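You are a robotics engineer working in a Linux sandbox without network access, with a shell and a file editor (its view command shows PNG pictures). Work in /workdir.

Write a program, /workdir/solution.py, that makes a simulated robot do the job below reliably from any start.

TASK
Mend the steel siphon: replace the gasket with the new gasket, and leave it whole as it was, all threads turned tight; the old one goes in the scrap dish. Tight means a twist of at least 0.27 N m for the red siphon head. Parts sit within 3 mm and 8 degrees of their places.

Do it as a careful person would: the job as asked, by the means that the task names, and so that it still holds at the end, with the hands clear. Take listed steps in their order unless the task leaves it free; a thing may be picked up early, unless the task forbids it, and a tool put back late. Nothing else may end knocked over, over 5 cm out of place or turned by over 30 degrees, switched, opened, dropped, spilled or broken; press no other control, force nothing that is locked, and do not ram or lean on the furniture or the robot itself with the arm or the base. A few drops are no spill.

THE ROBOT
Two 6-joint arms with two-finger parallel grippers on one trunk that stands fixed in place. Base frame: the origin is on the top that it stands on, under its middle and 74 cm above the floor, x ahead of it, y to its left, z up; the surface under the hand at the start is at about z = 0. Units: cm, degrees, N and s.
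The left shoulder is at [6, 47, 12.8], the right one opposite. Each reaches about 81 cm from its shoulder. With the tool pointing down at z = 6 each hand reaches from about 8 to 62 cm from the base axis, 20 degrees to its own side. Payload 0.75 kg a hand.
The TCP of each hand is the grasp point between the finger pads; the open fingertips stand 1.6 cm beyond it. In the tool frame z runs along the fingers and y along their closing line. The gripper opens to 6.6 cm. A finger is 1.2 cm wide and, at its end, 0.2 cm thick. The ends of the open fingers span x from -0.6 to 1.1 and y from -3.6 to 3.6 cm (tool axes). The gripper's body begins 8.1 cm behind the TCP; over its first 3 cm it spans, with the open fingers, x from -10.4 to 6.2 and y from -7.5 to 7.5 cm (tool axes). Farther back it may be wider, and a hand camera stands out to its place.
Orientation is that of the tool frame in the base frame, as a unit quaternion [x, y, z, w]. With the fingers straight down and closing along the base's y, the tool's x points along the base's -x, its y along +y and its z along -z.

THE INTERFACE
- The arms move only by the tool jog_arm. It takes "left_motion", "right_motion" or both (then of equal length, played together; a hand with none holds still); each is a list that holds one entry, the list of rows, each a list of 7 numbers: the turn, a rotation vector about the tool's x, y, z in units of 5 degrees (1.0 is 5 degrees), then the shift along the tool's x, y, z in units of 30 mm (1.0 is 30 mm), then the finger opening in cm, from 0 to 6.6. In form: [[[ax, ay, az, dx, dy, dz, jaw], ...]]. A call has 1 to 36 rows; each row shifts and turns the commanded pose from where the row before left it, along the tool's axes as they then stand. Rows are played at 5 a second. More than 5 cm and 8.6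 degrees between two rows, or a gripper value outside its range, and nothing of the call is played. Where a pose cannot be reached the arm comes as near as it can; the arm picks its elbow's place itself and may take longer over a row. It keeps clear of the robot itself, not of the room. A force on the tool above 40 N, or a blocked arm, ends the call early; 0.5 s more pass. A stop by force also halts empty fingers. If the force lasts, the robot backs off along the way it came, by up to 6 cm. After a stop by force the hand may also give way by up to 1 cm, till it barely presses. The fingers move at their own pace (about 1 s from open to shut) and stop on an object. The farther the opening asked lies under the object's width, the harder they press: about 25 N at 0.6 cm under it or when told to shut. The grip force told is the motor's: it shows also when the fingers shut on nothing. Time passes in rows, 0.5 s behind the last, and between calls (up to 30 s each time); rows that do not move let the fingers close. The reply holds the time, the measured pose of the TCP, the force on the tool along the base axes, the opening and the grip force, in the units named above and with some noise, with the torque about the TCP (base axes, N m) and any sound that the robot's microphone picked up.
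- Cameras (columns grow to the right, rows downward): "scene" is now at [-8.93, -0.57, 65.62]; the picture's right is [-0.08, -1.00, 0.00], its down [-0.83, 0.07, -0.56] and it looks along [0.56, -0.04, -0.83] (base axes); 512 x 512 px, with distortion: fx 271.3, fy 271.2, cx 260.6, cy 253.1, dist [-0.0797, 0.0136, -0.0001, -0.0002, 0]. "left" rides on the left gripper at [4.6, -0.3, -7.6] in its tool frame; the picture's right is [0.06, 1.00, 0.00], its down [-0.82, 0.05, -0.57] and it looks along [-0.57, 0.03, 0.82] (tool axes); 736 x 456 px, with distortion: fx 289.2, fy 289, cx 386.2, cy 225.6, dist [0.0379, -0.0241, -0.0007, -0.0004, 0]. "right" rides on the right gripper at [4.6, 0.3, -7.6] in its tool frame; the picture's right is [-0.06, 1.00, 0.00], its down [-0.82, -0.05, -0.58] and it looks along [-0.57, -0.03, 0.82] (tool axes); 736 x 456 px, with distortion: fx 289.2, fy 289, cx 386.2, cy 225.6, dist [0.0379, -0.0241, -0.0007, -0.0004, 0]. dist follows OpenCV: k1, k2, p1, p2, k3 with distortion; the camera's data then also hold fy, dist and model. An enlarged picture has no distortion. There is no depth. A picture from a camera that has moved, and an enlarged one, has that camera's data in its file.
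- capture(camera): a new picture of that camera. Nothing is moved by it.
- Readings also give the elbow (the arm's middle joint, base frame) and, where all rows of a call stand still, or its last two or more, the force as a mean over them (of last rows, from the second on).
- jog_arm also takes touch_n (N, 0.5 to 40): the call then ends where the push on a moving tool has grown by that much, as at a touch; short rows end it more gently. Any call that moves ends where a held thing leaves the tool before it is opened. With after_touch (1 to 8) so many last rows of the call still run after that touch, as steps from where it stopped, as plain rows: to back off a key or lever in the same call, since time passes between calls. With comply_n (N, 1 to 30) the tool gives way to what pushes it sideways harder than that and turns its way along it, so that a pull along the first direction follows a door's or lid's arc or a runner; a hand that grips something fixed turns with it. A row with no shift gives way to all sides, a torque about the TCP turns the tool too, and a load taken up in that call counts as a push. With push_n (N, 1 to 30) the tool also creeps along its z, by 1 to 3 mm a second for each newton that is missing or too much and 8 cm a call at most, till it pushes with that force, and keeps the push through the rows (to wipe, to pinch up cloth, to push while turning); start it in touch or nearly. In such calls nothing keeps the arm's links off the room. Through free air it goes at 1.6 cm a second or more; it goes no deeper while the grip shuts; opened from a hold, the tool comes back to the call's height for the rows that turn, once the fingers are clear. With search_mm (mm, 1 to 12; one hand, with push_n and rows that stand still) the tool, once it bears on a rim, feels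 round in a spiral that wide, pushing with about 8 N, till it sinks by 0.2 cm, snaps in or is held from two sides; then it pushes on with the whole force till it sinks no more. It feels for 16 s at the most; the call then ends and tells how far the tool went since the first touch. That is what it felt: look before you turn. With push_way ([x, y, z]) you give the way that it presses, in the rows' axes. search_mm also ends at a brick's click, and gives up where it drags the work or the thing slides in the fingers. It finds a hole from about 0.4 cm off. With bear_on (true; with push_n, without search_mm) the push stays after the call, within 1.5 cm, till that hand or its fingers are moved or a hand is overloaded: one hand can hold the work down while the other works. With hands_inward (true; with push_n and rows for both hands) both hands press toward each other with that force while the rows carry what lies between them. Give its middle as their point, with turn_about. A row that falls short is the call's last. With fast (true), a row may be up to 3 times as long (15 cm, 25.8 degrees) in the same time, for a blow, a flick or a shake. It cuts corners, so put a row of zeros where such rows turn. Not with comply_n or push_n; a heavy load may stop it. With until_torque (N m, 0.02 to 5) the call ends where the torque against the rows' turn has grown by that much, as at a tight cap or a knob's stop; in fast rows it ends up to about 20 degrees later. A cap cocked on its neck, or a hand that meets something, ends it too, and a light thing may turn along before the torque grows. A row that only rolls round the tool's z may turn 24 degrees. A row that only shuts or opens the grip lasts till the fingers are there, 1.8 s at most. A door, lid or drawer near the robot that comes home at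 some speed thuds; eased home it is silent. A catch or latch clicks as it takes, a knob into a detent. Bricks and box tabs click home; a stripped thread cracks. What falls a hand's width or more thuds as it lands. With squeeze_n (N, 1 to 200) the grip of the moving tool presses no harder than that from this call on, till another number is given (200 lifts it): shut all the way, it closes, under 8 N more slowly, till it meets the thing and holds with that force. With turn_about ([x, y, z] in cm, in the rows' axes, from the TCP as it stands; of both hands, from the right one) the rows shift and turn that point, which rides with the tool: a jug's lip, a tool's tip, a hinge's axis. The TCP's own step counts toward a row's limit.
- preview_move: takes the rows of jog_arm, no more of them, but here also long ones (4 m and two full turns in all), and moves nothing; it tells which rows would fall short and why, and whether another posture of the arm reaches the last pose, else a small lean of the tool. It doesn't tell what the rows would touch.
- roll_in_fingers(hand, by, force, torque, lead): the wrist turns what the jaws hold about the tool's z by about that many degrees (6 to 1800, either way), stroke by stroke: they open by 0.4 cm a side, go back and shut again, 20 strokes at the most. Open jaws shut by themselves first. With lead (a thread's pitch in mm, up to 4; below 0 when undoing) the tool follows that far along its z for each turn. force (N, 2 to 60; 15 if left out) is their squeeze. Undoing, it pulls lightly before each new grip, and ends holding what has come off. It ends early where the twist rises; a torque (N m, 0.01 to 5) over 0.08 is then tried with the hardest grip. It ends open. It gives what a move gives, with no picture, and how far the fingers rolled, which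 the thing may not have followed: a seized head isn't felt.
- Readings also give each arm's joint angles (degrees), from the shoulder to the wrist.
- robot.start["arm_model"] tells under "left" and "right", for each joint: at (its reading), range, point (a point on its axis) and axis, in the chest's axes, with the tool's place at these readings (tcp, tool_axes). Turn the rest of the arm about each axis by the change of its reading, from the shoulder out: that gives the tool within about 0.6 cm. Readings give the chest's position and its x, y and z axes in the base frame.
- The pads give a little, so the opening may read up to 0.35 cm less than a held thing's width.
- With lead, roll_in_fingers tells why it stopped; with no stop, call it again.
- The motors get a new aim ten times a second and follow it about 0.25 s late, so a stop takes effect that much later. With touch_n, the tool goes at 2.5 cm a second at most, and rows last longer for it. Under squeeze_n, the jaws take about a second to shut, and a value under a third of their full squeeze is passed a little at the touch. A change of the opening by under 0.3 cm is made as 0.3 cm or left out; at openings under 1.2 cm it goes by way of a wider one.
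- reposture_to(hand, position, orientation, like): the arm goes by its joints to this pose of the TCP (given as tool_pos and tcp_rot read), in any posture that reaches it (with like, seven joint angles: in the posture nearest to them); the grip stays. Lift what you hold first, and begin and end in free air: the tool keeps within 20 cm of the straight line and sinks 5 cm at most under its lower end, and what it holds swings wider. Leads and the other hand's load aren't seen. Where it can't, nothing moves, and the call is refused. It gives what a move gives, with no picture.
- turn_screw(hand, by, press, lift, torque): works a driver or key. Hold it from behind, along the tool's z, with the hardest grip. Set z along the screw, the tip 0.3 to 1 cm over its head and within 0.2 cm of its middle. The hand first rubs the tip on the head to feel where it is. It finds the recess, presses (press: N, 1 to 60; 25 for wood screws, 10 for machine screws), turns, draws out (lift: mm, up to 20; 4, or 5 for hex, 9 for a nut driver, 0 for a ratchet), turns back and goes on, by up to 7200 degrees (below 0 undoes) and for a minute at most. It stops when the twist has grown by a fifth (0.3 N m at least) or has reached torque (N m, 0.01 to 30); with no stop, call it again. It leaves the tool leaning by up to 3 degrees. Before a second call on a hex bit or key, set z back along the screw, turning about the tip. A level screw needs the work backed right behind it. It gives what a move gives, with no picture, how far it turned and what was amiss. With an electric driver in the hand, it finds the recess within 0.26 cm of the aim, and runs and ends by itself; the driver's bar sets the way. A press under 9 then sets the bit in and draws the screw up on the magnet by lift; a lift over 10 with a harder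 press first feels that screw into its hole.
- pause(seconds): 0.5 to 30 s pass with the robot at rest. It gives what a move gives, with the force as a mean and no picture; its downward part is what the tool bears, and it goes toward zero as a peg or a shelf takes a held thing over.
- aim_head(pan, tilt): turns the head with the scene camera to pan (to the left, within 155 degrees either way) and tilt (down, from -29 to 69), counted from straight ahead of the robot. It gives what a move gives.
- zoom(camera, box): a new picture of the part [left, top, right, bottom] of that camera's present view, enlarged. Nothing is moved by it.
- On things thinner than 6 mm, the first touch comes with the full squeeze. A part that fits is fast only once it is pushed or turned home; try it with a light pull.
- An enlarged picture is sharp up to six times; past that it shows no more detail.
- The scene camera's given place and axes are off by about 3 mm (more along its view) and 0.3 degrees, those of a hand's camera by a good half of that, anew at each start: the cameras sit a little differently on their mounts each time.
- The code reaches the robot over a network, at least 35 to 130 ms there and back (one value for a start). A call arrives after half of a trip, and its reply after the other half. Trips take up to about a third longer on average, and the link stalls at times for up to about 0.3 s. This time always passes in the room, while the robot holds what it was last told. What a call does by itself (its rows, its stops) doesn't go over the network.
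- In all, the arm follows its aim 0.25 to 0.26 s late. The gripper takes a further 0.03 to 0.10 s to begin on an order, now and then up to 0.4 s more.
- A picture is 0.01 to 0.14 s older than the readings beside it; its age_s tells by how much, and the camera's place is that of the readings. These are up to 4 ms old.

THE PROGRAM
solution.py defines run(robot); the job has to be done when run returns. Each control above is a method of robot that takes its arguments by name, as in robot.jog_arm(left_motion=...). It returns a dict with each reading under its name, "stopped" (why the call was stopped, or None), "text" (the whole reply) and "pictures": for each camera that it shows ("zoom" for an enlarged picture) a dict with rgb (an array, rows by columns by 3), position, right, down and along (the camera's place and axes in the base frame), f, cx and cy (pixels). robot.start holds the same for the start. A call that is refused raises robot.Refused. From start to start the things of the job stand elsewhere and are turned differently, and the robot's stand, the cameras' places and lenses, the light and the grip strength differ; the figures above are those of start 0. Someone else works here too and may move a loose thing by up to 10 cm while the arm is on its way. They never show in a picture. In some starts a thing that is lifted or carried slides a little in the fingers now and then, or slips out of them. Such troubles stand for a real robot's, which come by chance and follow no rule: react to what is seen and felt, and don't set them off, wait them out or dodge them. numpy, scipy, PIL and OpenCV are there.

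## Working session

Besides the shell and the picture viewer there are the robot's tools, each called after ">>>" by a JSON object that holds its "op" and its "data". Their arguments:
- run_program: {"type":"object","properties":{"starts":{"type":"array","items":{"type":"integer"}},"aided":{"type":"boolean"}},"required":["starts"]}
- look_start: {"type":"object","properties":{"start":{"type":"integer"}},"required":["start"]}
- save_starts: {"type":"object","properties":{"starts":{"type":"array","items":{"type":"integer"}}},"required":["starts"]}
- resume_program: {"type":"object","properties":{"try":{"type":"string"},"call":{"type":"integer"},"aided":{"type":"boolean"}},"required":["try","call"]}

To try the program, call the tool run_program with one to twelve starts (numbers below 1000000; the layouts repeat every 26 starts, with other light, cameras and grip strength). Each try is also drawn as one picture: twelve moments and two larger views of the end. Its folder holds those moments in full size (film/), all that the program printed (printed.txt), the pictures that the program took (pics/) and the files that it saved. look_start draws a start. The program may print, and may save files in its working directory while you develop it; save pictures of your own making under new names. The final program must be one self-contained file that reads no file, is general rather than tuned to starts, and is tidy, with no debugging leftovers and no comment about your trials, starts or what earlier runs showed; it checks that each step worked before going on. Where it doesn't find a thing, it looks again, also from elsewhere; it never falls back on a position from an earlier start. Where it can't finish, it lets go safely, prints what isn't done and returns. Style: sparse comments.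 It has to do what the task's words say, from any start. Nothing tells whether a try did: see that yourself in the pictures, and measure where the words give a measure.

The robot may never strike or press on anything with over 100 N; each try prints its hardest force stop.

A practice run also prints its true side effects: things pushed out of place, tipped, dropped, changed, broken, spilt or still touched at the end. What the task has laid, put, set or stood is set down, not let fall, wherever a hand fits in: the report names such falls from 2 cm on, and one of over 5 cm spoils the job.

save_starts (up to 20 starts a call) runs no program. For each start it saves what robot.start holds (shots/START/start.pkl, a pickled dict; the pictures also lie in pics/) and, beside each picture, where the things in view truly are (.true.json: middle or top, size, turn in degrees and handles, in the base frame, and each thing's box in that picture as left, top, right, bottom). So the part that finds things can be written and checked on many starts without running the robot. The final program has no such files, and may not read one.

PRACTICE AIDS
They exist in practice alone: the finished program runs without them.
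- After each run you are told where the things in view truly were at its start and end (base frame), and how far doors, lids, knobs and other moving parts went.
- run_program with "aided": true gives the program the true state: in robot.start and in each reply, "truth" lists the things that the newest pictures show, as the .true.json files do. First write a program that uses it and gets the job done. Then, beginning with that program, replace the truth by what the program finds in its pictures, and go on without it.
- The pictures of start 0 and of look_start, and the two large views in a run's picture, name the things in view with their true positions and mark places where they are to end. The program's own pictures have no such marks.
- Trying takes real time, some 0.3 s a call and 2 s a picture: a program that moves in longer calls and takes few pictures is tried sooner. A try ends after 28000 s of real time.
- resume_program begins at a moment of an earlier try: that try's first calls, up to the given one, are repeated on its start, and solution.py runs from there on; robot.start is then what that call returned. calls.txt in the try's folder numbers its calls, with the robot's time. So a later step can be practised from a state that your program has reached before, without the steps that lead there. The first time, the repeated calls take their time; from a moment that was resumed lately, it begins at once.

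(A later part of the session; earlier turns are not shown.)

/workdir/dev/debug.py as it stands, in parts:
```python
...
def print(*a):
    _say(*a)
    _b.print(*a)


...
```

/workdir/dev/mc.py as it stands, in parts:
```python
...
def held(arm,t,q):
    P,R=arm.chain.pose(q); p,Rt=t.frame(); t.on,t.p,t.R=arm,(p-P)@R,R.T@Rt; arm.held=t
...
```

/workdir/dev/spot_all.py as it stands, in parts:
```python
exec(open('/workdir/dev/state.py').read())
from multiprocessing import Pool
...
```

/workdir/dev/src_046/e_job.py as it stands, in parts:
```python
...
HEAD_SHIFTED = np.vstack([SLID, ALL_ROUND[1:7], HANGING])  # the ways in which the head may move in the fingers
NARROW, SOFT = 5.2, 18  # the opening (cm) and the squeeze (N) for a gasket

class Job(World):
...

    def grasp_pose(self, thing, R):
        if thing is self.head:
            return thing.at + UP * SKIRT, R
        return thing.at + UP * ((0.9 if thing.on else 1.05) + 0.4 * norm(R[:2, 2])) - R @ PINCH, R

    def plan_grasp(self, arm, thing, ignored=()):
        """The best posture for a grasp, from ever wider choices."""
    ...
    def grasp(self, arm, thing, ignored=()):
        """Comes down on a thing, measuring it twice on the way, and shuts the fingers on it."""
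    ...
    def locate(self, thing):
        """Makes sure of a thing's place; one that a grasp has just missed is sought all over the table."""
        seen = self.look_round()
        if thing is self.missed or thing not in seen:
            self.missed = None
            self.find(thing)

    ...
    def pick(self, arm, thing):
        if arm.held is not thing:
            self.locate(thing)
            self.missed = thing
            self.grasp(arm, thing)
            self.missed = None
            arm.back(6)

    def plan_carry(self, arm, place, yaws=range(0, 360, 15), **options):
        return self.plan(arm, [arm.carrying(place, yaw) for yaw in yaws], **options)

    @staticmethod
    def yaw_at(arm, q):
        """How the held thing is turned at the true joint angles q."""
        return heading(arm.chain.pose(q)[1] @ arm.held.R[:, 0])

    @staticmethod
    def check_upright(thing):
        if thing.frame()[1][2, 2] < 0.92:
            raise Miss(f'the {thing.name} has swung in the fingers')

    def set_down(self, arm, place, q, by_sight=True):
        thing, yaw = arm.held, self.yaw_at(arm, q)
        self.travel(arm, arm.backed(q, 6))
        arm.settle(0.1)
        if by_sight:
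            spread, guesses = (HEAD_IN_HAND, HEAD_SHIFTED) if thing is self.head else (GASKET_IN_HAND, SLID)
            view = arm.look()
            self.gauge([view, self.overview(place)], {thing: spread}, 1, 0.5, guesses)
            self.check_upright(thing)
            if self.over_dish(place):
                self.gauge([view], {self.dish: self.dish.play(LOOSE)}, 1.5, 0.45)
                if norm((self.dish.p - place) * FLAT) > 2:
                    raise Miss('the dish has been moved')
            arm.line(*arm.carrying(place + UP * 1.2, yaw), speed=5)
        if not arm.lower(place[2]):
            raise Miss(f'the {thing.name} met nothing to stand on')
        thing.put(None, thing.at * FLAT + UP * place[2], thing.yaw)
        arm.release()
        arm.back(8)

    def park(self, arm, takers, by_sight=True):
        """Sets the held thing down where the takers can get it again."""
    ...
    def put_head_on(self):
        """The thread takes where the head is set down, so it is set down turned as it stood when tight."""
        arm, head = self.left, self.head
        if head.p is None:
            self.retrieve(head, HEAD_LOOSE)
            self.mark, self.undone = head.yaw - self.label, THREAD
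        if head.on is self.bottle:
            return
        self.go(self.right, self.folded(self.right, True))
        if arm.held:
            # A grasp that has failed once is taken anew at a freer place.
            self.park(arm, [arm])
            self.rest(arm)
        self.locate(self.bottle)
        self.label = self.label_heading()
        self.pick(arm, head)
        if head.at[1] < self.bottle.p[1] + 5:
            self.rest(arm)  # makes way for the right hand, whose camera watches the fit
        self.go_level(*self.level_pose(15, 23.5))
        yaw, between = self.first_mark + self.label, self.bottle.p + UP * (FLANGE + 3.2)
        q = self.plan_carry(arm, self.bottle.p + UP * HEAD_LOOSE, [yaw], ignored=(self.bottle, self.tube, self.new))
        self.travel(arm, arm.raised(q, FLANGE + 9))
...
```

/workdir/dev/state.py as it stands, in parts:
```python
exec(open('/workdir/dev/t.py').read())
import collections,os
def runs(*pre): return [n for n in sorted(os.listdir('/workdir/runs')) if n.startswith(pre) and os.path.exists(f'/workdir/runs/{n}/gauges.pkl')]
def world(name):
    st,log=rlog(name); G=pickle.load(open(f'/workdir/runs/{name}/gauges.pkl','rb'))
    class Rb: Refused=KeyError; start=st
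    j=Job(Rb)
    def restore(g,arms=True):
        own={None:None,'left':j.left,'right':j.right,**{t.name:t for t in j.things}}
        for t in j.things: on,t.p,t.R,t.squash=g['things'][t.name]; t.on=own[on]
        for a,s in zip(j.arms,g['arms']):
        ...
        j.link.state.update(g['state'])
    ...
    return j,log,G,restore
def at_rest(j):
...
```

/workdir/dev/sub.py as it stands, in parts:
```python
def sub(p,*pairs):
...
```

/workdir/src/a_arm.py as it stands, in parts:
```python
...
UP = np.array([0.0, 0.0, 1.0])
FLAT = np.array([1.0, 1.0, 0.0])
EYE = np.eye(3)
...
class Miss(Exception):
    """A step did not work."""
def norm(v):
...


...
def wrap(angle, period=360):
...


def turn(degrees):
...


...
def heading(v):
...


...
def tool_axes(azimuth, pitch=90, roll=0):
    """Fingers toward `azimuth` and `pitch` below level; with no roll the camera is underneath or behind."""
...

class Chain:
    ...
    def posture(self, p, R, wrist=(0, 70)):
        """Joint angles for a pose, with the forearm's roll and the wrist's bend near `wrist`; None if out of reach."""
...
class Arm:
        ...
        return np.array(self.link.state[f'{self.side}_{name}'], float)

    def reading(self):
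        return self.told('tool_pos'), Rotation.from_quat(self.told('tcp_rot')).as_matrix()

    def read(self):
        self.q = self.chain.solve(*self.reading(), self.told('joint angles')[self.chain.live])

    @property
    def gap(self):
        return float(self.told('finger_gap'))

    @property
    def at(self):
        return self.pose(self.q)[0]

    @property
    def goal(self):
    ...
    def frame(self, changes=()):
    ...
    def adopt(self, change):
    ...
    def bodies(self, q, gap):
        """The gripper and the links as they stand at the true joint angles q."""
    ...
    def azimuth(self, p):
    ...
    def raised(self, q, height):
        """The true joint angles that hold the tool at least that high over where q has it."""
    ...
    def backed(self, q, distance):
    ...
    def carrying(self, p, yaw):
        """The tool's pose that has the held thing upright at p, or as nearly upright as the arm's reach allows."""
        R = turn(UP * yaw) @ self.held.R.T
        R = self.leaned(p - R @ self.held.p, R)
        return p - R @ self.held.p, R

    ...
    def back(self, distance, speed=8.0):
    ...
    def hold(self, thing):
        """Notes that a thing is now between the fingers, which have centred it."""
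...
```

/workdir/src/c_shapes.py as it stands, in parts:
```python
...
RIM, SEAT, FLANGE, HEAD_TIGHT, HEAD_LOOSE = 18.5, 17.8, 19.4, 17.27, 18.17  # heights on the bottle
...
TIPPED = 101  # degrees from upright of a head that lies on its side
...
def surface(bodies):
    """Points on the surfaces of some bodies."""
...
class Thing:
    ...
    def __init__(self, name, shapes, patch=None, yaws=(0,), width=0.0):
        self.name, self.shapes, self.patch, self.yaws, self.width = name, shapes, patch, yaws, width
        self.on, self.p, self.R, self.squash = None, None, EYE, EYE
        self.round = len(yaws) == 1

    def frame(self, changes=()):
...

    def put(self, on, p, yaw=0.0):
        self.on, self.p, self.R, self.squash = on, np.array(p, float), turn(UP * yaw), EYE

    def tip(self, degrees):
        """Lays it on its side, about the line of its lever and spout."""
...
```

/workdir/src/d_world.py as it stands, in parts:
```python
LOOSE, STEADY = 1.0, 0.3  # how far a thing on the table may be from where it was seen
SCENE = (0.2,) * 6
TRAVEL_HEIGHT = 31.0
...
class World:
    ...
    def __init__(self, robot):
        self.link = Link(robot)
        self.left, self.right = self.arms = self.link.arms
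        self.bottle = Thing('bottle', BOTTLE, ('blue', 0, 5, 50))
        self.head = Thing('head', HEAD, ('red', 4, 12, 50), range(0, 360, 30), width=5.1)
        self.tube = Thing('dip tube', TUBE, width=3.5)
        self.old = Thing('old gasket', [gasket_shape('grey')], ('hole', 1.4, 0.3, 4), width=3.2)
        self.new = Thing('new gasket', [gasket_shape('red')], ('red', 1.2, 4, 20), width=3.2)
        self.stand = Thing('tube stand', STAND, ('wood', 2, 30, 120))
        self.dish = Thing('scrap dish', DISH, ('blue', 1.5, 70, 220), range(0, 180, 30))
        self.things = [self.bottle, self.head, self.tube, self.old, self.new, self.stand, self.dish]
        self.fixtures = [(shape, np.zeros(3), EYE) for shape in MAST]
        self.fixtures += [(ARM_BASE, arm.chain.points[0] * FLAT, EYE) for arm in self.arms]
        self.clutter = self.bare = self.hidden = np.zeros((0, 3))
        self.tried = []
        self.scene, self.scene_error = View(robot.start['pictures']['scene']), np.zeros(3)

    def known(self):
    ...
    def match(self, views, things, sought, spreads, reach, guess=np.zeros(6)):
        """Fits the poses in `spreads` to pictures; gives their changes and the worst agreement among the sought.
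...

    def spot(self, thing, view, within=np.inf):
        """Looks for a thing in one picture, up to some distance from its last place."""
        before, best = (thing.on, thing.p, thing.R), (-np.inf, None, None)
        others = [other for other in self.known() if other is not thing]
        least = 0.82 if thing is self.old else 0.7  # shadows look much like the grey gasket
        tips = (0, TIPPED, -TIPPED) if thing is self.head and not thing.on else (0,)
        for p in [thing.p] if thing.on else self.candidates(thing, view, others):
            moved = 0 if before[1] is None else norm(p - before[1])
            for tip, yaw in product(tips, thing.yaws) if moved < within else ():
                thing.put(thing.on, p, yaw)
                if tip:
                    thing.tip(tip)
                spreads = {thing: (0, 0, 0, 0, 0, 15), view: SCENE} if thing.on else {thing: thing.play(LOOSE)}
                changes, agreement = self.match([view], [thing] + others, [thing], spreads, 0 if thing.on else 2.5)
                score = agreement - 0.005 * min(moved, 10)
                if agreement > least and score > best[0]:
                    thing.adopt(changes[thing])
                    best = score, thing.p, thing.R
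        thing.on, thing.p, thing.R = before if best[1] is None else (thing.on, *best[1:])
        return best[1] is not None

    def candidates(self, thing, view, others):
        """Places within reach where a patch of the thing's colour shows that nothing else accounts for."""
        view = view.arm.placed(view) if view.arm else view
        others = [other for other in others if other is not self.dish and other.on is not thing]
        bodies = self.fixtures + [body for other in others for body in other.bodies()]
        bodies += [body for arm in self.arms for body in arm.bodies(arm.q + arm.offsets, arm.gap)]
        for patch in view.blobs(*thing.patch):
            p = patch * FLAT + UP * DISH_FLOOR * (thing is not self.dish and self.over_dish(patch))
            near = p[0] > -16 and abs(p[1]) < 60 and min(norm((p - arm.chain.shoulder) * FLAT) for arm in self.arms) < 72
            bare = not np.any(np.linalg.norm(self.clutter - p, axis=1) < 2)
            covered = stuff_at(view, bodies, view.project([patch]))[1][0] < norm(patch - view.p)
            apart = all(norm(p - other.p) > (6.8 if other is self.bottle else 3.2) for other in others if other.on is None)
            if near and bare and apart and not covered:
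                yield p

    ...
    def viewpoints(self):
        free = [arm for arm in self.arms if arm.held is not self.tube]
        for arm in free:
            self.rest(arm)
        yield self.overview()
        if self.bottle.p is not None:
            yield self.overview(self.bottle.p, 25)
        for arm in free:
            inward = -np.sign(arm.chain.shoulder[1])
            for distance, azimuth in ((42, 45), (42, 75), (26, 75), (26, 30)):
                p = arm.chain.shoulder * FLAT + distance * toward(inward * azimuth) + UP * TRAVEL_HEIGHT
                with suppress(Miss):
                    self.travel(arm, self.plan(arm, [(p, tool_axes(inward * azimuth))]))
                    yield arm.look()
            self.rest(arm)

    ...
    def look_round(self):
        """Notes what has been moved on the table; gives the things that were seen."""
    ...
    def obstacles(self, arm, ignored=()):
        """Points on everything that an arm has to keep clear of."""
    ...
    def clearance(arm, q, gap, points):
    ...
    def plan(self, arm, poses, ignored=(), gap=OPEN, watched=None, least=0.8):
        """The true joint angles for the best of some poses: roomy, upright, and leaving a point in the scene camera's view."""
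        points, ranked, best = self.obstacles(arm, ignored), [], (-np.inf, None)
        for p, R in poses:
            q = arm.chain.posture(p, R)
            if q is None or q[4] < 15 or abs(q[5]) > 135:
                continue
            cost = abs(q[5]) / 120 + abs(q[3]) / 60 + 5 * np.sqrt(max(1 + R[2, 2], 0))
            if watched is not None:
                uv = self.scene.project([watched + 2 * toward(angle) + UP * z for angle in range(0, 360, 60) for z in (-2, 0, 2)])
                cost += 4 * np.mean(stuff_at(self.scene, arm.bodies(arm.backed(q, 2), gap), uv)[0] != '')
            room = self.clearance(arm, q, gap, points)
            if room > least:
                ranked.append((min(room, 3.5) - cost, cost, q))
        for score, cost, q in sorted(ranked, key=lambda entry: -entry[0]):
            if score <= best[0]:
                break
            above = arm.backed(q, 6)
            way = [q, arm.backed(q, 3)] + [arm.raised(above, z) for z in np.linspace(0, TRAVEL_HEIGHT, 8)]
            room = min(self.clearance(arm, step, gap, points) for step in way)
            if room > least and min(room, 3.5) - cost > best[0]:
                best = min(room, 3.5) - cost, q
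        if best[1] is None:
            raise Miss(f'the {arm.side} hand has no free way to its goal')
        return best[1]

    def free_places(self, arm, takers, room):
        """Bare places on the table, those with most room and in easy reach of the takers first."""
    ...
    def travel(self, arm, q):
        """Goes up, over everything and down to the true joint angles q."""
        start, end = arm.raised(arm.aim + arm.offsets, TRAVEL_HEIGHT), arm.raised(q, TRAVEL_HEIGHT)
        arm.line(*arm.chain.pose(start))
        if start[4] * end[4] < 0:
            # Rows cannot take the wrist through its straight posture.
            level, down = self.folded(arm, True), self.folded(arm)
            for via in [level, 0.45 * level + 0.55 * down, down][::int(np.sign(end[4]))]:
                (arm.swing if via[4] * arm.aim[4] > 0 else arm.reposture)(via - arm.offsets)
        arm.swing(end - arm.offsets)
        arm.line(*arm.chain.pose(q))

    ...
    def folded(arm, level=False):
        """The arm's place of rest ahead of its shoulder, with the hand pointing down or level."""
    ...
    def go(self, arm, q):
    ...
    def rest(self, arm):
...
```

```bash
cd /workdir; export OMP_NUM_THREADS=1; python3 - <<'E'
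exec(open('dev/sub.py').read())
sub('src/d_world.py',
("""        least = 0.82 if thing is self.old else 0.7  # shadows look much like the grey gasket
""",""),
("""                score = agreement - 0.005 * min(moved, 10)
                if agreement > least and score > best[0]:
""","""                agreement -= 0.12 * (thing is self.old or thing.fallen)  # these are more easily mistaken
                score = agreement - 0.005 * min(moved, 10)
                if agreement > 0.7 and score > best[0]:
"""))
sub('src/e_job.py',
("""    def grasp_pose(self, thing, R):
        if thing is self.head:
""","""    def grasp_pose(self, thing, R):
        if thing.fallen:
            return thing.p + 1.8 * thing.R[:, 2] + 0.3 * UP, R
        if thing is self.head:
"""),
("""        if thing is self.head:
            # Only one way round""","""        if thing.fallen:
            # Taken aslant from its top end, it can be set on its foot with the hand still pointing downward.
            axis = heading(thing.R[:, 2])
            choices = [([axis], (-50, -45, -40), 0.8), ([axis - 8, axis, axis + 8], range(-55, -34, 5), 0.25)]
        elif thing is self.head:
            # Only one way round"""),
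("""            self.locate(thing)
            self.missed = thing
            self.grasp(arm, thing)
            self.missed = None
            arm.back(6)
""","""            self.locate(thing)
            if thing.fallen:
                self.stand_up(thing)
            self.lift(arm, thing)

    def lift(self, arm, thing):
        self.missed = thing
        self.grasp(arm, thing)
        self.missed = None
        arm.back(6)

    def gets_at(self, arm, thing):
        with suppress(Miss):
            self.plan_grasp(arm, thing)
            return True
        return False

    def stand_up(self, thing):
        arm = self.left if self.gets_at(self.left, thing) else self.right
        self.lift(arm, thing)
        self.park(arm, [self.left])
        self.rest(arm)
"""),
("""            with suppress(Miss):
                self.plan_grasp(self.right, thing)
                return
        self.pick(self.left, thing)""","""            if self.gets_at(self.right, thing):
                return
        self.pick(self.left, thing)"""),
("""        self.go(self.right, self.folded(self.right, True))
        if arm.held:
            # A grasp that has failed once is taken anew at a freer place.
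            self.park(arm, [arm])
            self.rest(arm)
""","""        for holder in self.arms:
            if holder.held:
                # A grasp that has failed once is taken anew at a freer place.
                self.park(holder, [arm])
                self.rest(holder)
        self.go(self.right, self.folded(self.right, True))
"""))
E
cat > dev/fallen_mc.py <<'E'
exec(open('/workdir/dev/state.py').read())
from multiprocessing import Pool
names=runs('043')
def one(name):
    j,log,G,restore=world(name); rng=np.random.default_rng(int(name.split('start')[1])); out=[]
    g=[g for g in G if g['things']['head'][0]=='left' and g['things']['new gasket'][0]=='bottle'][0]
    for k in range(int(sys.argv[1])):
        restore(g); at_rest(j); j.left.held=None; j.tried=[]
        while True:
            p=j.bottle.p+[rng.uniform(-28,12),rng.uniform(-15,28),0]
            j.head.put(None,p,rng.uniform(0,360)); j.head.tip(rng.choice([-TIPPED,TIPPED]))
            pts=j.obstacles(j.left,[j.head]); pts=pts[pts[:,2]<7]
            if KDTree(pts).query(surface(j.head.bodies()))[0].min()>1.0 and norm(p-j.bottle.p)>8 and norm(p)>8: break
        res='none'; info=''
        for arm in j.arms:
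            try: q=j.plan_grasp(arm,j.head)
            except Miss: continue
            arm.q=arm.aim=q; arm.hold(j.head); arm.q=arm.aim=arm.backed(q,6); res=arm.side+' nopark'
            j.look_round=lambda: None; got=[]
            j.set_down=lambda a,place,q2,s: got.append((place,q2))
            try: j.park(arm,[j.left])
            except Miss: break
            place,q2=got[0]; res=arm.side
            a,b=arm.raised(arm.aim,TRAVEL_HEIGHT),arm.raised(arm.backed(q2,6),TRAVEL_HEIGHT); low=99
            for s in np.linspace(0,1,15):
                arm.q=a+s*(b-a); low=min(low,surface(j.head.bodies())[:,2].min())
            j.head.put(None,place,j.yaw_at(arm,q2)); arm.held=None; at_rest(j)
            ok=j.gets_at(j.left,j.head)
            if ok:
                j.left.q=j.left.aim=j.plan_grasp(j.left,j.head); j.left.hold(j.head)
                try: j.plan_carry(j.left,j.bottle.p+UP*HEAD_LOOSE,[90],ignored=(j.bottle,j.tube,j.new))
                except Miss: ok='wrongway'
            info=f'{q.round()} {q2.round()} low {low:.0f} regrasp {ok}'
            break
        out.append((res,p[:2].round(),round(heading(p-p+1) if 0 else 0),info))
    return out
with Pool(4) as p: R=sum(p.map(one,names),[])
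print(collections.Counter(r[0] for r in R))
for r in R[:24]: print(r[0],r[1],r[3])
print('lows',sorted(int(r[3].split('low ')[1].split()[0]) for r in R if r[3])[:30]); print(collections.Counter(r[3].split()[-1] for r in R if r[3]))
E
time python3 dev/fallen_mc.py 8
```

```text
Counter({'left nopark': 68, 'none': 25, 'right nopark': 2, 'right': 1})
left nopark [-1. 20.] 
left nopark [ 7. 28.] 
left nopark [-1. 21.] 
left nopark [32.  7.] 
left nopark [17. 24.] 
left nopark [18. 23.] 
none [20. 22.] 
left nopark [-4. 24.] 
left nopark [32.  2.] 
left nopark [29. 18.] 
none [ 4. 20.] 
left nopark [-2. 23.] 
left nopark [ 4. 15.] 
left nopark [ 2. 24.] 
left nopark [ 2. 15.] 
left nopark [12. 19.] 
left nopark [33.  4.] 
left nopark [17. -0.] 
none [-5. 19.] 
left nopark [-4. 11.] 
left nopark [ 8. 31.] 
right nopark [30. -2.] 
left nopark [19. 22.] 
none [ 9. 19.] 
lows [27]
Counter({'True': 1})
real	1m30.221s
user	2m54.735s
sys	0m1.172s
```

```bash
cd /workdir; export OMP_NUM_THREADS=1; python3 - <<'E'
exec(open('dev/sub.py').read())
sub('src/e_job.py',("            return thing.p + 1.8 * thing.R[:, 2] + 0.3 * UP, R\n","            return thing.p + 2.5 * thing.R[:, 2], R\n"))
sub('dev/fallen_mc.py',("            res='none'; info=''" if 0 else "        res='none'; info=''\n","        res='none'; info=''; hd=round(wrap(heading(j.head.R[:,2])-j.left.azimuth(p)))\n"),("round(heading(p-p+1) if 0 else 0)","hd"),("for r in R[:24]: print(r[0],r[1],r[3])","for r in R[:16]: print(*r)\nprint([(r[0][:8],r[1].astype(int).tolist(),r[2]) for r in R if not r[3]])"))
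E
time python3 dev/fallen_mc.py 8
```

```text
Counter({'left nopark': 62, 'none': 32, 'right nopark': 1, 'right': 1})
left nopark [-1. 20.] 130 
left nopark [ 7. 28.] 12 
left nopark [-1. 21.] -145 
left nopark [32.  7.] -6 
left nopark [17. 24.] -144 
left nopark [18. 23.] 74 
none [20. 22.] -68 
left nopark [-4. 24.] 157 
left nopark [32.  2.] 84 
none [29. 18.] 48 
none [ 4. 20.] 50 
left nopark [-2. 23.] -96 
left nopark [ 4. 15.] 162 
left nopark [ 2. 24.] 10 
left nopark [ 2. 15.] 147 
left nopark [12. 19.] 163 
[('left nop', [-1, 20], 130), ('left nop', [7, 28], 12), ('left nop', [-1, 21], -145), ('left nop', [32, 7], -6), ('left nop', [17, 24], -144), ('left nop', [18, 23], 74), ('none', [20, 22], -68), ('left nop', [-4, 24], 157), ('left nop', [32, 2], 84), ('none', [29, 18], 48), ('none', [4, 20], 50), ('left nop', [-2, 23], -96), ('left nop', [4, 15], 162), ('left nop', [2, 24], 10), ('left nop', [2, 15], 147), ('left nop', [12, 19], 163), ('left nop', [33, 4], 93), ('left nop', [17, 0], -48), ('none', [-5, 19], 1), ('left nop', [-4, 11], -122), ('left nop', [8, 31], -32), ('right no', [30, -2], 0), ('left nop', [19, 22], 129), ('none', [9, 19], 20), ('left nop', [13, 19], 167), ('none', [13, 24], 57), ('none', [10, 23], 6), ('left nop', [-3, 24], -64), ('left nop', [-7, 30], -65), ('left nop', [1, 21], -41), ('left nop', [-7, 28], -53), ('left nop', [-3, 33], 44), ('left nop', [2, 22], 33), ('none', [12, 12], -33), ('left nop', [-5, 20], -39), ('none', [4, 16], -15), ('none', [31, 1], -129), ('none', [31, 10], 131), ('left nop', [11, 7], -164), ('none', [3, 13], 5), ('none', [37, 7], -146), ('left nop', [7, 15], 137), ('left nop', [13, 32], 8), ('none', [5, 28], -154), ('left nop', [2, 24], -160), ('left nop', [-2, 12], -147), ('left nop', [12, 24], -164), ('none',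 [37, 18], -100), ('left nop', [2, 27], -62), ('left nop', [1, 12], 126), ('none', [37, 12], 26), ('none', [-1, 11], 8), ('left nop', [17, 14], -135), ('left nop', [13, 15], 159), ('left nop', [14, 20], -72), ('none', [17, 12], 50), ('left nop', [14, 27], 95), ('left nop', [6, 17], 52), ('none', [23, 38], -160), ('left nop', [8, 13], 102), ('none', [20, 21], -4), ('left nop', [20, 13], -173), ('none', [43, 15], 99), ('left nop', [25, 24], -156), ('left nop', [27, 22], 116), ('none', [23, 33], 168), ('left nop', [3, 19], -114), ('left nop', [14, 17], 169), ('none', [6, 29], 178), ('left nop', [4, 22], -31), ('none', [36, -4], -67), ('none', [38, 1], 157), ('none', [31, 21], -28), ('left nop', [10, 14], -140), ('left nop', [20, 24], -165), ('left nop', [19, 33], 54), ('left nop', [9, 25], 116), ('left nop', [13, 22], 99), ('left nop', [23, 35], -130), ('left nop', [-1, 28], 4), ('none', [0, 31], -179), ('left nop', [2, 19], 12), ('left nop', [0, 23], 134), ('none', [-7, 15], -36), ('left nop', [-3, 28], 6), ('left nop', [28, -9], 94), ('none', [12, 23], 175), ('none', [38, 2], -178), ('left nop', [8, 26], -94), ('left nop', [5, 29], -30), ('none', [32, -3], -141), ('none', [32, -1], 144), ('left nop', [13, 15], -3), ('left nop', [8, 14], 55), ('left nop', [25, 31], -132)]
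lows [26]
Counter({'True': 1})
real	1m15.152s
user	2m27.013s
sys	0m0.621s
```

```bash
cd /workdir; export OMP_NUM_THREADS=1; cat > /tmp/t2.py <<'E'
exec(open('/workdir/dev/state.py').read())
j,log,G,restore=world('043_start107')
g=[g for g in G if g['things']['head'][0]=='left' and g['things']['new gasket'][0]=='bottle'][0]
restore(g); at_rest(j); j.left.held=None; arm=j.left
j.head.put(None,[5,22,0],30); j.head.tip(TIPPED)
q=j.plan_grasp(arm,j.head); print(q.round()); arm.q=arm.aim=q; arm.hold(j.head); print(j.head.p,j.head.R[2])
pts=j.obstacles(arm)
for place in list(j.free_places(arm,[arm],13))[:2]:
  print(place)
  for yaw in range(0,360,30):
    p,R=arm.carrying(place,yaw); q=arm.chain.posture(p,R)
    print('  ',yaw,round(wrap(heading(R[:,2])-arm.azimuth(p))),None if q is None else (q.round(),round(j.clearance(arm,q,5.1,pts),1),[round((sh.corners@ax.T+pp)[:,2].min(),1) for sh,pp,ax in arm.bodies(q,5.1)[:-1]]))
E
python3 /tmp/t2.py | sed 's/np.float64//g' | cut -c1-170
```

```text
[ 85.  15. 120.  10.  79.  12.]
[ 2.26 -0.    1.  ] [ 0.08 -0.91 -0.4 ]
[ 0.  19.5  0. ]
   0 18 None
   30 48 (array([143.,  17., 150., -87.,  66., 158.]), (0.1), [(0.4), (1.2), (2.1), (-0.4), (9.1), (3.3), (7.8)])
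   60 77 (array([139.,  24., 131., -59.,  78., 148.]), (0.1), [(0.4), (1.2), (2.1), (-0.4), (9.1), (3.3), (7.3)])
   90 107 (array([129.,  32., 113., -41.,  92., 147.]), (0.1), [(0.4), (1.2), (2.1), (-0.4), (9.1), (3.3), (7.0)])
   120 137 (array([119.,  38.,  99., -25., 105., 153.]), (0.1), [(0.4), (1.2), (2.1), (-0.4), (9.1), (3.3), (6.8)])
   150 167 (array([107.,  42.,  92.,  -8., 112., 165.]), (-1.0), [(0.4), (1.2), (2.1), (-0.4), (9.1), (3.3), (6.8)])
   180 -163 None
   210 -133 (array([  84.,   37.,  102.,   27.,  103., -170.]), (0.1), [(0.4), (1.2), (2.1), (-0.4), (9.1), (3.3), (6.9)])
   240 -103 (array([  73.,   30.,  117.,   43.,   90., -165.]), (-2.9), [(0.4), (1.2), (2.1), (-0.4), (9.1), (3.3), (7.1)])
   270 -73 (array([  64.,   23.,  135.,   62.,   75., -167.]), (0.1), [(0.4), (1.2), (2.1), (-0.4), (9.1), (3.3), (7.4)])
   300 -42 None
   330 -12 None
[ 4.5 15.   0. ]
   0 8 (array([104.,  14., 164.,  19., -64.,  -9.]), (0.1), [(0.4), (1.2), (2.1), (-0.4), (9.1), (3.3), (8.4)])
   30 38 (array([ 126.,   17.,  150., -104.,   63.,  158.]), (0.1), [(0.4), (1.2), (2.1), (-0.4), (9.1), (3.3), (7.8)])
   60 68 (array([127.,  25., 130., -69.,  73., 146.]), (0.1), [(0.4), (1.2), (2.1), (-0.4), (9.1), (3.3), (7.3)])
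   90 98 (array([120.,  33., 110., -48.,  89., 142.]), (0.1), [(0.4), (1.2), (2.1), (-0.4), (9.2), (3.3), (7.0)])
   120 127 (array([111.,  41.,  93., -32., 105., 147.]), (-1.3), [(0.4), (1.2), (2.1), (-0.4), (9.2), (3.3), (6.8)])
   150 157 (array([100.,  47.,  81., -15., 117., 159.]), (-2.9), [(0.4), (1.2), (2.1), (-0.4), (9.2), (3.3), (6.7)])
   180 -173 None
   210 -143 (array([  79.,   44.,   87.,   23.,  111., -170.]), (-1.0), [(0.4), (1.2), (2.1), (-0.4), (9.1), (3.3), (6.8)])
   240 -113 (array([  69.,   37.,  103.,   40.,   97., -162.]), (-3.0), [(0.4), (1.2), (2.1), (-0.4), (9.1), (3.3), (6.9)])
   270 -82 (array([  61.,   28.,  122.,   58.,   81., -161.]), (-1.8), [(0.4), (1.2), (2.1), (-0.4), (9.2), (3.3), (7.2)])
   300 -52 (array([  58.,   20.,  142.,   85.,   67., -169.]), (0.1), [(0.4), (1.2), (2.1), (-0.4), (9.2), (3.3), (7.6)])
   330 -22 None
```

```bash
cd /workdir; export OMP_NUM_THREADS=1; python3 - <<'E'
exec(open('dev/sub.py').read())
sub('src/c_shapes.py',
("""        self.on, self.p, self.R, self.squash = None, None, EYE, EYE
""","""        self.on, self.p, self.R, self.squash = None, None, EYE, EYE
        self.tip = 0  # degrees from upright at which it rests, and is carried
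"""),
(("    def put(self, on, p, yaw=0.0):","    @property\n    def at(self):"),
'''    def put(self, on, p, yaw=0.0, tip=0):
        self.on, self.p, self.tip, self.squash = on, np.array(p, float), tip, EYE
        self.R = self.resting(yaw)

    def lay(self, p, yaw, tip):
        """Has the head lie on its side with its middle over p."""
        self.put(None, p, yaw, tip)
        self.p += UP * 2.45 - 3.5 * self.R[:, 2]

    def resting(self, yaw):
        return turn(UP * yaw) @ turn([self.tip, 0, 0])

    def play(self, distance):
        """How far its place and turn on the table may be off, in cm and degrees."""
        rocking = (0.2, 8, 8) if self.tip else (0, 0, 0)
        return distance, distance, *rocking, 0 if self.round else 15 * distance

'''))
sub('src/a_arm.py',
("""        \"\"\"The tool's pose that has the held thing upright at p, or as nearly upright as the arm's reach allows.\"\"\"
        R = turn(UP * yaw) @ self.held.R.T
""","""        \"\"\"The tool's pose that has the held thing at p as it would rest there, as nearly as the arm's reach allows.\"\"\"
        R = self.held.resting(yaw) @ self.held.R.T
"""))
s=open('src/d_world.py').read()
a=s.index("    def spot(self"); b=s.index("    def candidates(")
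s=s[:a]+'''    def spot(self, thing, view, within=np.inf):
        """Looks for a thing in one picture, up to some distance from its last place."""
        best, found = -np.inf, None
        others = [other for other in self.known() if other is not thing]
        tips = (0, TIPPED, -TIPPED) if thing is self.head and not thing.on else (0,)
        for p in [thing.p] if thing.on else self.candidates(thing, view, others):
            moved = 0 if thing.p is None else norm(p - thing.p)
            for tip, yaw in product(tips, thing.yaws) if moved < within else ():
                guess = copy(thing)
                guess.lay(p, yaw, tip) if tip else guess.put(thing.on, p, yaw)
                spreads = {guess: (0, 0, 0, 0, 0, 15), view: SCENE} if thing.on else {guess: guess.play(LOOSE)}
                changes, agreement = self.match([view], [guess] + others, [guess], spreads, 0 if thing.on else 2.5)
                agreement -= 0.12 * (thing is self.old or tip != 0)  # these are more easily mistaken
                score = agreement - 0.005 * min(moved, 10)
                if agreement > 0.7 and score > best:
                    guess.adopt(changes[guess])
                    best, found = score, guess
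        if found:
            thing.p, thing.R, thing.tip, thing.squash = found.p, found.R, found.tip, EYE
        return found is not None

'''+s[b:]
s=s.replace("                guess.lay(p, yaw, tip) if tip else guess.put(thing.on, p, yaw)\n","""                if tip:
                    guess.lay(p, yaw, tip)
                else:
                    guess.put(thing.on, p, yaw)
""")
open('src/d_world.py','w').write(s)
sub('src/d_world.py',
("""        points, ranked, best = self.obstacles(arm, ignored), [], (-np.inf, None)
""","""        points, ranked, best = self.obstacles(arm, ignored), [], (-np.inf, None)
"""),
("if q is None or q[4] < 15 or abs(q[5]) > 135:","if q is None or q[4] < 15 or abs(q[5]) > (135 if R[2, 2] < -0.72 else 162):"))
sub('src/e_job.py',
("        if thing.fallen:\n            return thing.p + 2.5","        if thing.tip:\n            return thing.p + 2.5"),
(("        if thing.fallen:\n            # Taken aslant","        elif thing is self.head:"),
'''        if thing.tip:
            axis = heading(thing.R[:, 2])
            choices = [([axis], ASLANT, 0.8), ([axis, axis + 180], range(-30, 31, 10), 0.8),
                       (axis + np.array([-10, 0, 10, 170, 180, 190]), range(-40, 41, 5), 0.25)]
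'''),
("            if thing.fallen:\n                self.stand_up(thing)\n","            if thing.tip:\n                self.stand_head_up()\n"),
(("    def stand_up(self, thing):","    def plan_carry("),
'''    def stand_head_up(self):
        """A fallen head is taken aslant from its top end, so that the hand still points down when it stands again."""
        head = self.head
        for _ in range(3):
            arm = self.left if self.gets_at(self.left, head) else self.right
            self.lift(arm, head)
            if head.R[2, 2] < -0.5 and head.R[0, 2] > 0:
                head.tip = 0
            self.park(arm, [self.left])
            self.rest(arm)
            self.locate(head)
            if not head.tip:
                return
        raise Miss('the head still lies on its side')

    def lay_down(self, arm, by_sight):
        """Lays a fallen head where the left hand can take it aslant."""
        lying = copy(self.head)
        for place in self.free_places(arm, [self.left], 13):
            for yaw in range(0, 360, 30):
                lying.lay(place, yaw, lying.tip)
                grasp = self.grasp_pose(lying, tool_axes(heading(lying.R[:, 2]), 90 - ASLANT[0]))
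                try:
                    self.plan(self.left, [grasp], [self.head], least=1.2)
                    q = self.plan_carry(arm, lying.p, [yaw])
                except Miss:
                    continue
                self.tried.append(place)
                return self.set_down(arm, lying.p, q, by_sight)
        raise Miss('there is no free place for the head')

'''),
("""    def check_upright(thing):
        if thing.frame()[1][2, 2] < 0.92:""","""    def check_upright(thing):
        if thing.frame()[1][2] @ thing.resting(0)[2] < 0.92:"""),
("thing.put(None, thing.at * FLAT + UP * place[2], thing.yaw)","thing.put(None, thing.at * FLAT + UP * place[2], thing.yaw, thing.tip)"),
("""        self.look_round()
        for least in (1.5, 0.8):""","""        self.look_round()
        if thing.tip:
            return self.lay_down(arm, by_sight)
        for least in (1.5, 0.8):"""),
("NARROW, SOFT =","ASLANT = (-50, -47, -53)  # degrees from plumb of a hand that takes a fallen head to stand it up\nNARROW, SOFT ="))
E
cat > dev/fallen_mc.py <<'E'
exec(open('/workdir/dev/state.py').read())
from multiprocessing import Pool
names=runs('043')
def one(name):
    j,log,G,restore=world(name); rng=np.random.default_rng(int(name.split('start')[1])); out=[]
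    g=[g for g in G if g['things']['head'][0]=='left' and g['things']['new gasket'][0]=='bottle'][0]
    ev=[]; lows=[]; grabs=[]
    def grasp(arm,thing,ignored=()):
        q=j.plan_grasp(arm,thing); arm.q=arm.aim=q; arm.hold(thing); arm.q=arm.aim=arm.backed(q,6); ev.append(arm.side[0]+str(round(np.degrees(np.arccos(-thing.R[2,2])))))
    def set_down(arm,place,q2,s):
        a,b=arm.raised(arm.aim,TRAVEL_HEIGHT),arm.raised(arm.backed(q2,6),TRAVEL_HEIGHT); low=99
        for s in np.linspace(0,1,15):
            arm.q=a+s*(b-a); low=min(low,surface(j.head.bodies())[:,2].min())
        lows.append(round(low)); ev.append('lay' if j.head.tip else 'stand'); grabs.append(q2.round())
        j.head.put(None,place,j.yaw_at(arm,q2),j.head.tip); arm.held=None; at_rest(j)
    j.grasp,j.set_down=grasp,set_down; j.look_round=lambda: None; j.locate=j.rest=lambda t: None
    for a in j.arms: a.back=lambda *k: None
    for k in range(int(sys.argv[1])):
        restore(g); at_rest(j); j.left.held=j.right.held=None; j.tried=[]; ev.clear(); lows.clear(); grabs.clear()
        while True:
            p=j.bottle.p+[rng.uniform(-28,12),rng.uniform(-15,28),0]
            j.head.lay(p,rng.uniform(0,360),rng.choice([-TIPPED,TIPPED]))
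            pts=j.obstacles(j.left,[j.head]); pts=pts[pts[:,2]<7]
            if KDTree(pts).query(surface(j.head.bodies()))[0].min()>1.0 and norm(p-j.bottle.p)>8 and norm(p)>8: break
        t=time.process_time()
        try:
            j.stand_head_up(); res='ok'
            j.left.q=j.left.aim=j.plan_grasp(j.left,j.head); j.left.hold(j.head)
            try: j.plan_carry(j.left,j.bottle.p+UP*HEAD_LOOSE,[90],ignored=(j.bottle,j.tube,j.new))
            except Miss: res='ok wrongway'
        except Miss as m: res=str(m)[:30]
        out.append((res,(p-j.bottle.p)[:2].round(),' '.join(ev),list(lows),grabs[-1:] ,round(time.process_time()-t)))
    return out
with Pool(4) as p: R=sum(p.map(one,names),[])
print(collections.Counter(r[0] for r in R)); print(collections.Counter(len(r[2].split()) for r in R if r[0][:2]=='ok'))
for r in R[:8]: print(*r)
print([(r[0][:12],r[1].astype(int).tolist(),r[2]) for r in R if r[0][:2]!='ok'])
print('lows',sorted(sum([r[3] for r in R],[]))[:30],'time',max(r[5] for r in R))
E
time python3 dev/fallen_mc.py 8
```

```text
Counter({'the head still lies on its sid': 96})
Counter()
the head still lies on its sid [-22.  10.] l54 lay l54 lay l54 lay [21, 28, 28] [array([138.,   2., 150., -75.,  48., -39.])] 1
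the head still lies on its sid [-14.  19.] l54 lay l54 lay l54 lay [24, 28, 28] [array([138.,   2., 150., -75.,  48., -39.])] 1
the head still lies on its sid [-22.  11.] l54 lay l54 lay l54 lay [28, 28, 28] [array([138.,   2., 150., -75.,  48., -39.])] 1
the head still lies on its sid [11. -2.] l71 lay l54 lay l54 lay [28, 28, 28] [array([ 80.,   9., 139.,  57.,  60.,  38.])] 1
the head still lies on its sid [-4. 15.] l54 lay l54 lay l54 lay [28, 28, 28] [array([138.,   2., 150., -75.,  48., -39.])] 1
the head still lies on its sid [-3. 14.] l101 lay l54 lay l54 lay [28, 22, 28] [array([ 80.,   9., 139.,  57.,  60.,  38.])] 1
the head still lies on its sid [-1. 12.] l111 lay l54 lay l54 lay [28, 28, 28] [array([ 80.,   9., 139.,  57.,  60.,  38.])] 1
the head still lies on its sid [-25.  15.] l101 lay l54 lay l54 lay [28, 28, 28] [array([ 80.,   9., 139.,  57.,  60.,  38.])] 1
[('the head sti', [-22, 10], 'l54 lay l54 lay l54 lay'), ('the head sti', [-14, 19], 'l54 lay l54 lay l54 lay'), ('the head sti', [-22, 11], 'l54 lay l54 lay l54 lay'), ('the head sti', [11, -2], 'l71 lay l54 lay l54 lay'), ('the head sti', [-4, 15], 'l54 lay l54 lay l54 lay'), ('the head sti', [-3, 14], 'l101 lay l54 lay l54 lay'), ('the head sti', [-1, 12], 'l111 lay l54 lay l54 lay'), ('the head sti', [-25, 15], 'l101 lay l54 lay l54 lay'), ('the head sti', [12, -8], 'l81 lay l54 lay l54 lay'), ('the head sti', [9, 8], 'l91 lay l54 lay l54 lay'), ('the head sti', [-16, 10], 'l101 lay l54 lay l54 lay'), ('the head sti', [-23, 13], 'l54 lay l54 lay l54 lay'), ('the head sti', [-17, 5], 'l54 lay l54 lay l54 lay'), ('the head sti', [-18, 14], 'l101 lay l54 lay l54 lay'), ('the head sti', [-18, 5], 'l54 lay l54 lay l54 lay'), ('the head sti', [-9, 9], 'l54 lay l54 lay l54 lay'), ('the head sti', [12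, -7], 'l54 lay l54 lay l54 lay'), ('the head sti', [-4, -11], 'l54 lay l54 lay l54 lay'), ('the head sti', [-25, 8], 'l101 lay l54 lay l54 lay'), ('the head sti', [-25, 1], 'l54 lay l54 lay l54 lay'), ('the head sti', [-13, 20], 'l54 lay l54 lay l54 lay'), ('the head sti', [9, -12], 'r54 lay l54 lay l54 lay'), ('the head sti', [-1, 12], 'l91 lay l54 lay l54 lay'), ('the head sti', [-12, 8], 'l121 lay l54 lay l54 lay'), ('the head sti', [-8, 8], 'l54 lay l54 lay l54 lay'), ('the head sti', [-7, 14], 'l101 lay l54 lay l54 lay'), ('the head sti', [-10, 13], 'l121 lay l54 lay l54 lay'), ('the head sti', [-24, 13], 'l54 lay l54 lay l54 lay'), ('the head sti', [-27, 20], 'l54 lay l54 lay l54 lay'), ('the head sti', [-20, 11], 'l54 lay l54 lay l54 lay'), ('the head sti', [-27, 18], 'l54 lay l54 lay l54 lay'), ('the head sti', [-24, 22], 'l54 lay l54 lay l54 lay'), ('the head sti', [-18, 23], 'l54 lay l54 lay l54 lay'), ('the head sti', [-8, 13], 'l111 lay l54 lay l54 lay'), ('the head sti', [-26, 21], 'l54 lay l54 lay l54 lay'), ('the head sti', [-17, 16], 'l101 lay l54 lay l54 lay'), ('the head sti', [10, 1], 'l121 lay l54 lay l54 lay'), ('the head sti', [10, 10], 'l91 lay l54 lay l54 lay'), ('the head sti', [-10, 7], 'l54 lay l54 lay l54 lay'), ('the head sti', [-17, 13], 'l121 lay l54 lay l54 lay'), ('the head sti', [11, -4], 'l121 lay l54 lay l54 lay'), ('the head sti', [-19, 4], 'l54 lay l54 lay l54 lay'), ('the head sti', [-13, 21], 'l101 lay l54 lay l54 lay'), ('the head sti', [-21, 17], 'l101 lay l54 lay l54 lay'), ('the head sti', [-24, 13], 'l101 lay l54 lay l54 lay'), ('the head sti', [-28, 1], 'l54 lay l54 lay l54 lay'), ('the head sti', [-15, 13], 'l91 lay l54 lay l54 lay'), ('the head sti', [11, 7], 'l101 lay l54 lay l54 lay'), ('the head sti', [-23, 21], 'l54 lay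 l54 lay l54 lay'), ('the head sti', [-25, 6], 'l54 lay l54 lay l54 lay'), ('the head sti', [11, 7], 'l101 lay l54 lay l54 lay'), ('the head sti', [-27, 6], 'l121 lay l54 lay l54 lay'), ('the head sti', [-9, 9], 'l54 lay l54 lay l54 lay'), ('the head sti', [-13, 10], 'l54 lay l54 lay l54 lay'), ('the head sti', [-12, 15], 'l54 lay l54 lay l54 lay'), ('the head sti', [-9, 7], 'l131 lay l54 lay l54 lay'), ('the head sti', [-17, 16], 'l54 lay l54 lay l54 lay'), ('the head sti', [-24, 6], 'l54 lay l54 lay l54 lay'), ('the head sti', [-8, 27], 'l101 lay l54 lay l54 lay'), ('the head sti', [-23, 2], 'l101 lay l54 lay l54 lay'), ('the head sti', [-11, 11], 'l121 lay l54 lay l54 lay'), ('the head sti', [-11, 3], 'l81 lay l54 lay l54 lay'), ('the head sti', [12, 5], 'l91 lay l54 lay l54 lay'), ('the head sti', [-5, 13], 'l54 lay l54 lay l54 lay'), ('the head sti', [-4, 13], 'l101 lay l54 lay l54 lay'), ('the head sti', [-7, 23], 'l101 lay l54 lay l54 lay'), ('the head sti', [-28, 9], 'l54 lay l54 lay l54 lay'), ('the head sti', [-17, 7], 'l54 lay l54 lay l54 lay'), ('the head sti', [-25, 19], 'l101 lay l54 lay l54 lay'), ('the head sti', [-27, 13], 'l101 lay l54 lay l54 lay'), ('the head sti', [5, -14], 'l130 lay l54 lay l54 lay'), ('the head sti', [7, -9], 'r131 lay l54 lay l54 lay'), ('the head sti', [0, 11], 'l111 lay l54 lay l54 lay'), ('the head sti', [-21, 5], 'l54 lay l54 lay l54 lay'), ('the head sti', [-11, 14], 'l81 lay l54 lay l54 lay'), ('the head sti', [-12, 24], 'l101 lay l54 lay l54 lay'), ('the head sti', [-22, 15], 'l54 lay l54 lay l54 lay'), ('the head sti', [-17, 12], 'l101 lay l54 lay l54 lay'), ('the head sti', [11, -12], 'r54 lay l54 lay l54 lay'), ('the head sti', [-8, 25], 'l54 lay l54 lay l54 lay'), ('the head sti', [-21, 23], 'l54 lay l54 lay l54 lay'),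 ('the head sti', [-21, 26], 'l101 lay l54 lay l54 lay'), ('the head sti', [-18, 13], 'l101 lay l54 lay l54 lay'), ('the head sti', [-20, 17], 'l54 lay l54 lay l54 lay'), ('the head sti', [-28, 9], 'l101 lay l54 lay l54 lay'), ('the head sti', [-24, 23], 'l54 lay l54 lay l54 lay'), ('the head sti', [7, -14], 'l76 lay l54 lay l54 lay'), ('the head sti', [-9, 17], 'l91 lay l54 lay l54 lay'), ('the head sti', [7, -8], 'r121 lay l54 lay l54 lay'), ('the head sti', [-23, 15], 'l54 lay l54 lay l54 lay'), ('the head sti', [-25, 18], 'l54 lay l54 lay l54 lay'), ('the head sti', [2, -14], 'l96 lay l54 lay l54 lay'), ('the head sti', [2, -12], 'l111 lay l54 lay l54 lay'), ('the head sti', [-17, 4], 'l54 lay l54 lay l54 lay'), ('the head sti', [-22, 4], 'l101 lay l54 lay l54 lay'), ('the head sti', [-6, 20], 'l54 lay l54 lay l54 lay')]
lows [21, 21, 21, 21, 21, 22, 22, 22, 22, 22, 22, 22, 22, 22, 22, 22, 22, 22, 22, 22, 23, 23, 23, 23, 23, 23, 23, 23, 23, 23] time 3
real	0m45.849s
user	1m27.783s
sys	0m1.006s
```

```bash
cd /workdir; export OMP_NUM_THREADS=1; python3 - <<'E'
exec(open('dev/sub.py').read())
sub('src/e_job.py',("head.R[0, 2] > 0:","head.R[0, 2] < 0:"),
("""            for yaw in range(0, 360, 30):
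                lying.lay(place, yaw, lying.tip)
""","""            for yaw in self.left.azimuth(place) + np.sign(lying.tip) * 90 + np.array([0, -30, 30, -60, 60]):
                lying.lay(place, yaw, lying.tip)
"""))
sub('src/d_world.py',("""        start, end = arm.raised(arm.aim + arm.offsets, TRAVEL_HEIGHT), arm.raised(q, TRAVEL_HEIGHT)
""","""        height = TRAVEL_HEIGHT + 6 * (arm.held is self.head and self.head.R[2, 2] > -0.8)  # held aslant, it swings low
        start, end = arm.raised(arm.aim + arm.offsets, height), arm.raised(q, height)
"""))
sub('dev/fallen_mc.py',("a,b=arm.raised(arm.aim,TRAVEL_HEIGHT),arm.raised(arm.backed(q2,6),TRAVEL_HEIGHT)","a,b=arm.raised(arm.aim,37),arm.raised(arm.backed(q2,6),37)"),("if r[0][:2]!='ok'])","if r[0][:2]!='ok'][:20])"))
E
time python3 dev/fallen_mc.py 8
```

```text
Counter({'ok': 92, 'ok wrongway': 2, 'there is no free place for the': 2})
Counter({4: 49, 2: 45})
ok [-22.  10.] l54 stand [28] [array([117.,  25., 115., -37.,  84., 152.])] 0
ok [-14.  19.] l54 stand [30] [array([117.,  25., 115., -37.,  84., 152.])] 0
ok [-22.  11.] l54 stand [34] [array([117.,  25., 115., -37.,  84., 152.])] 0
ok [11. -2.] l71 lay l54 stand [33, 31] [array([107.,  20., 126., -34.,  81., 157.])] 1
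ok [-4. 15.] l54 stand [34] [array([117.,  25., 115., -37.,  84., 152.])] 0
ok [-3. 14.] l101 lay l54 stand [34, 31] [array([107.,  20., 126., -34.,  81., 157.])] 1
ok [-1. 12.] l111 lay l54 stand [34, 31] [array([107.,  20., 126., -34.,  81., 157.])] 1
ok [-25.  15.] l101 lay l54 stand [34, 31] [array([107.,  20., 126., -34.,  81., 157.])] 1
[('there is no ', [-11, 14], 'l81'), ('there is no ', [7, -14], 'l76')]
lows [26, 27, 27, 27, 28, 28, 28, 28, 28, 28, 28, 28, 28, 28, 29, 29, 29, 29, 29, 29, 29, 30, 30, 30, 30, 30, 30, 30, 30, 31] time 4
real	0m43.539s
user	1m22.839s
sys	0m0.675s
```

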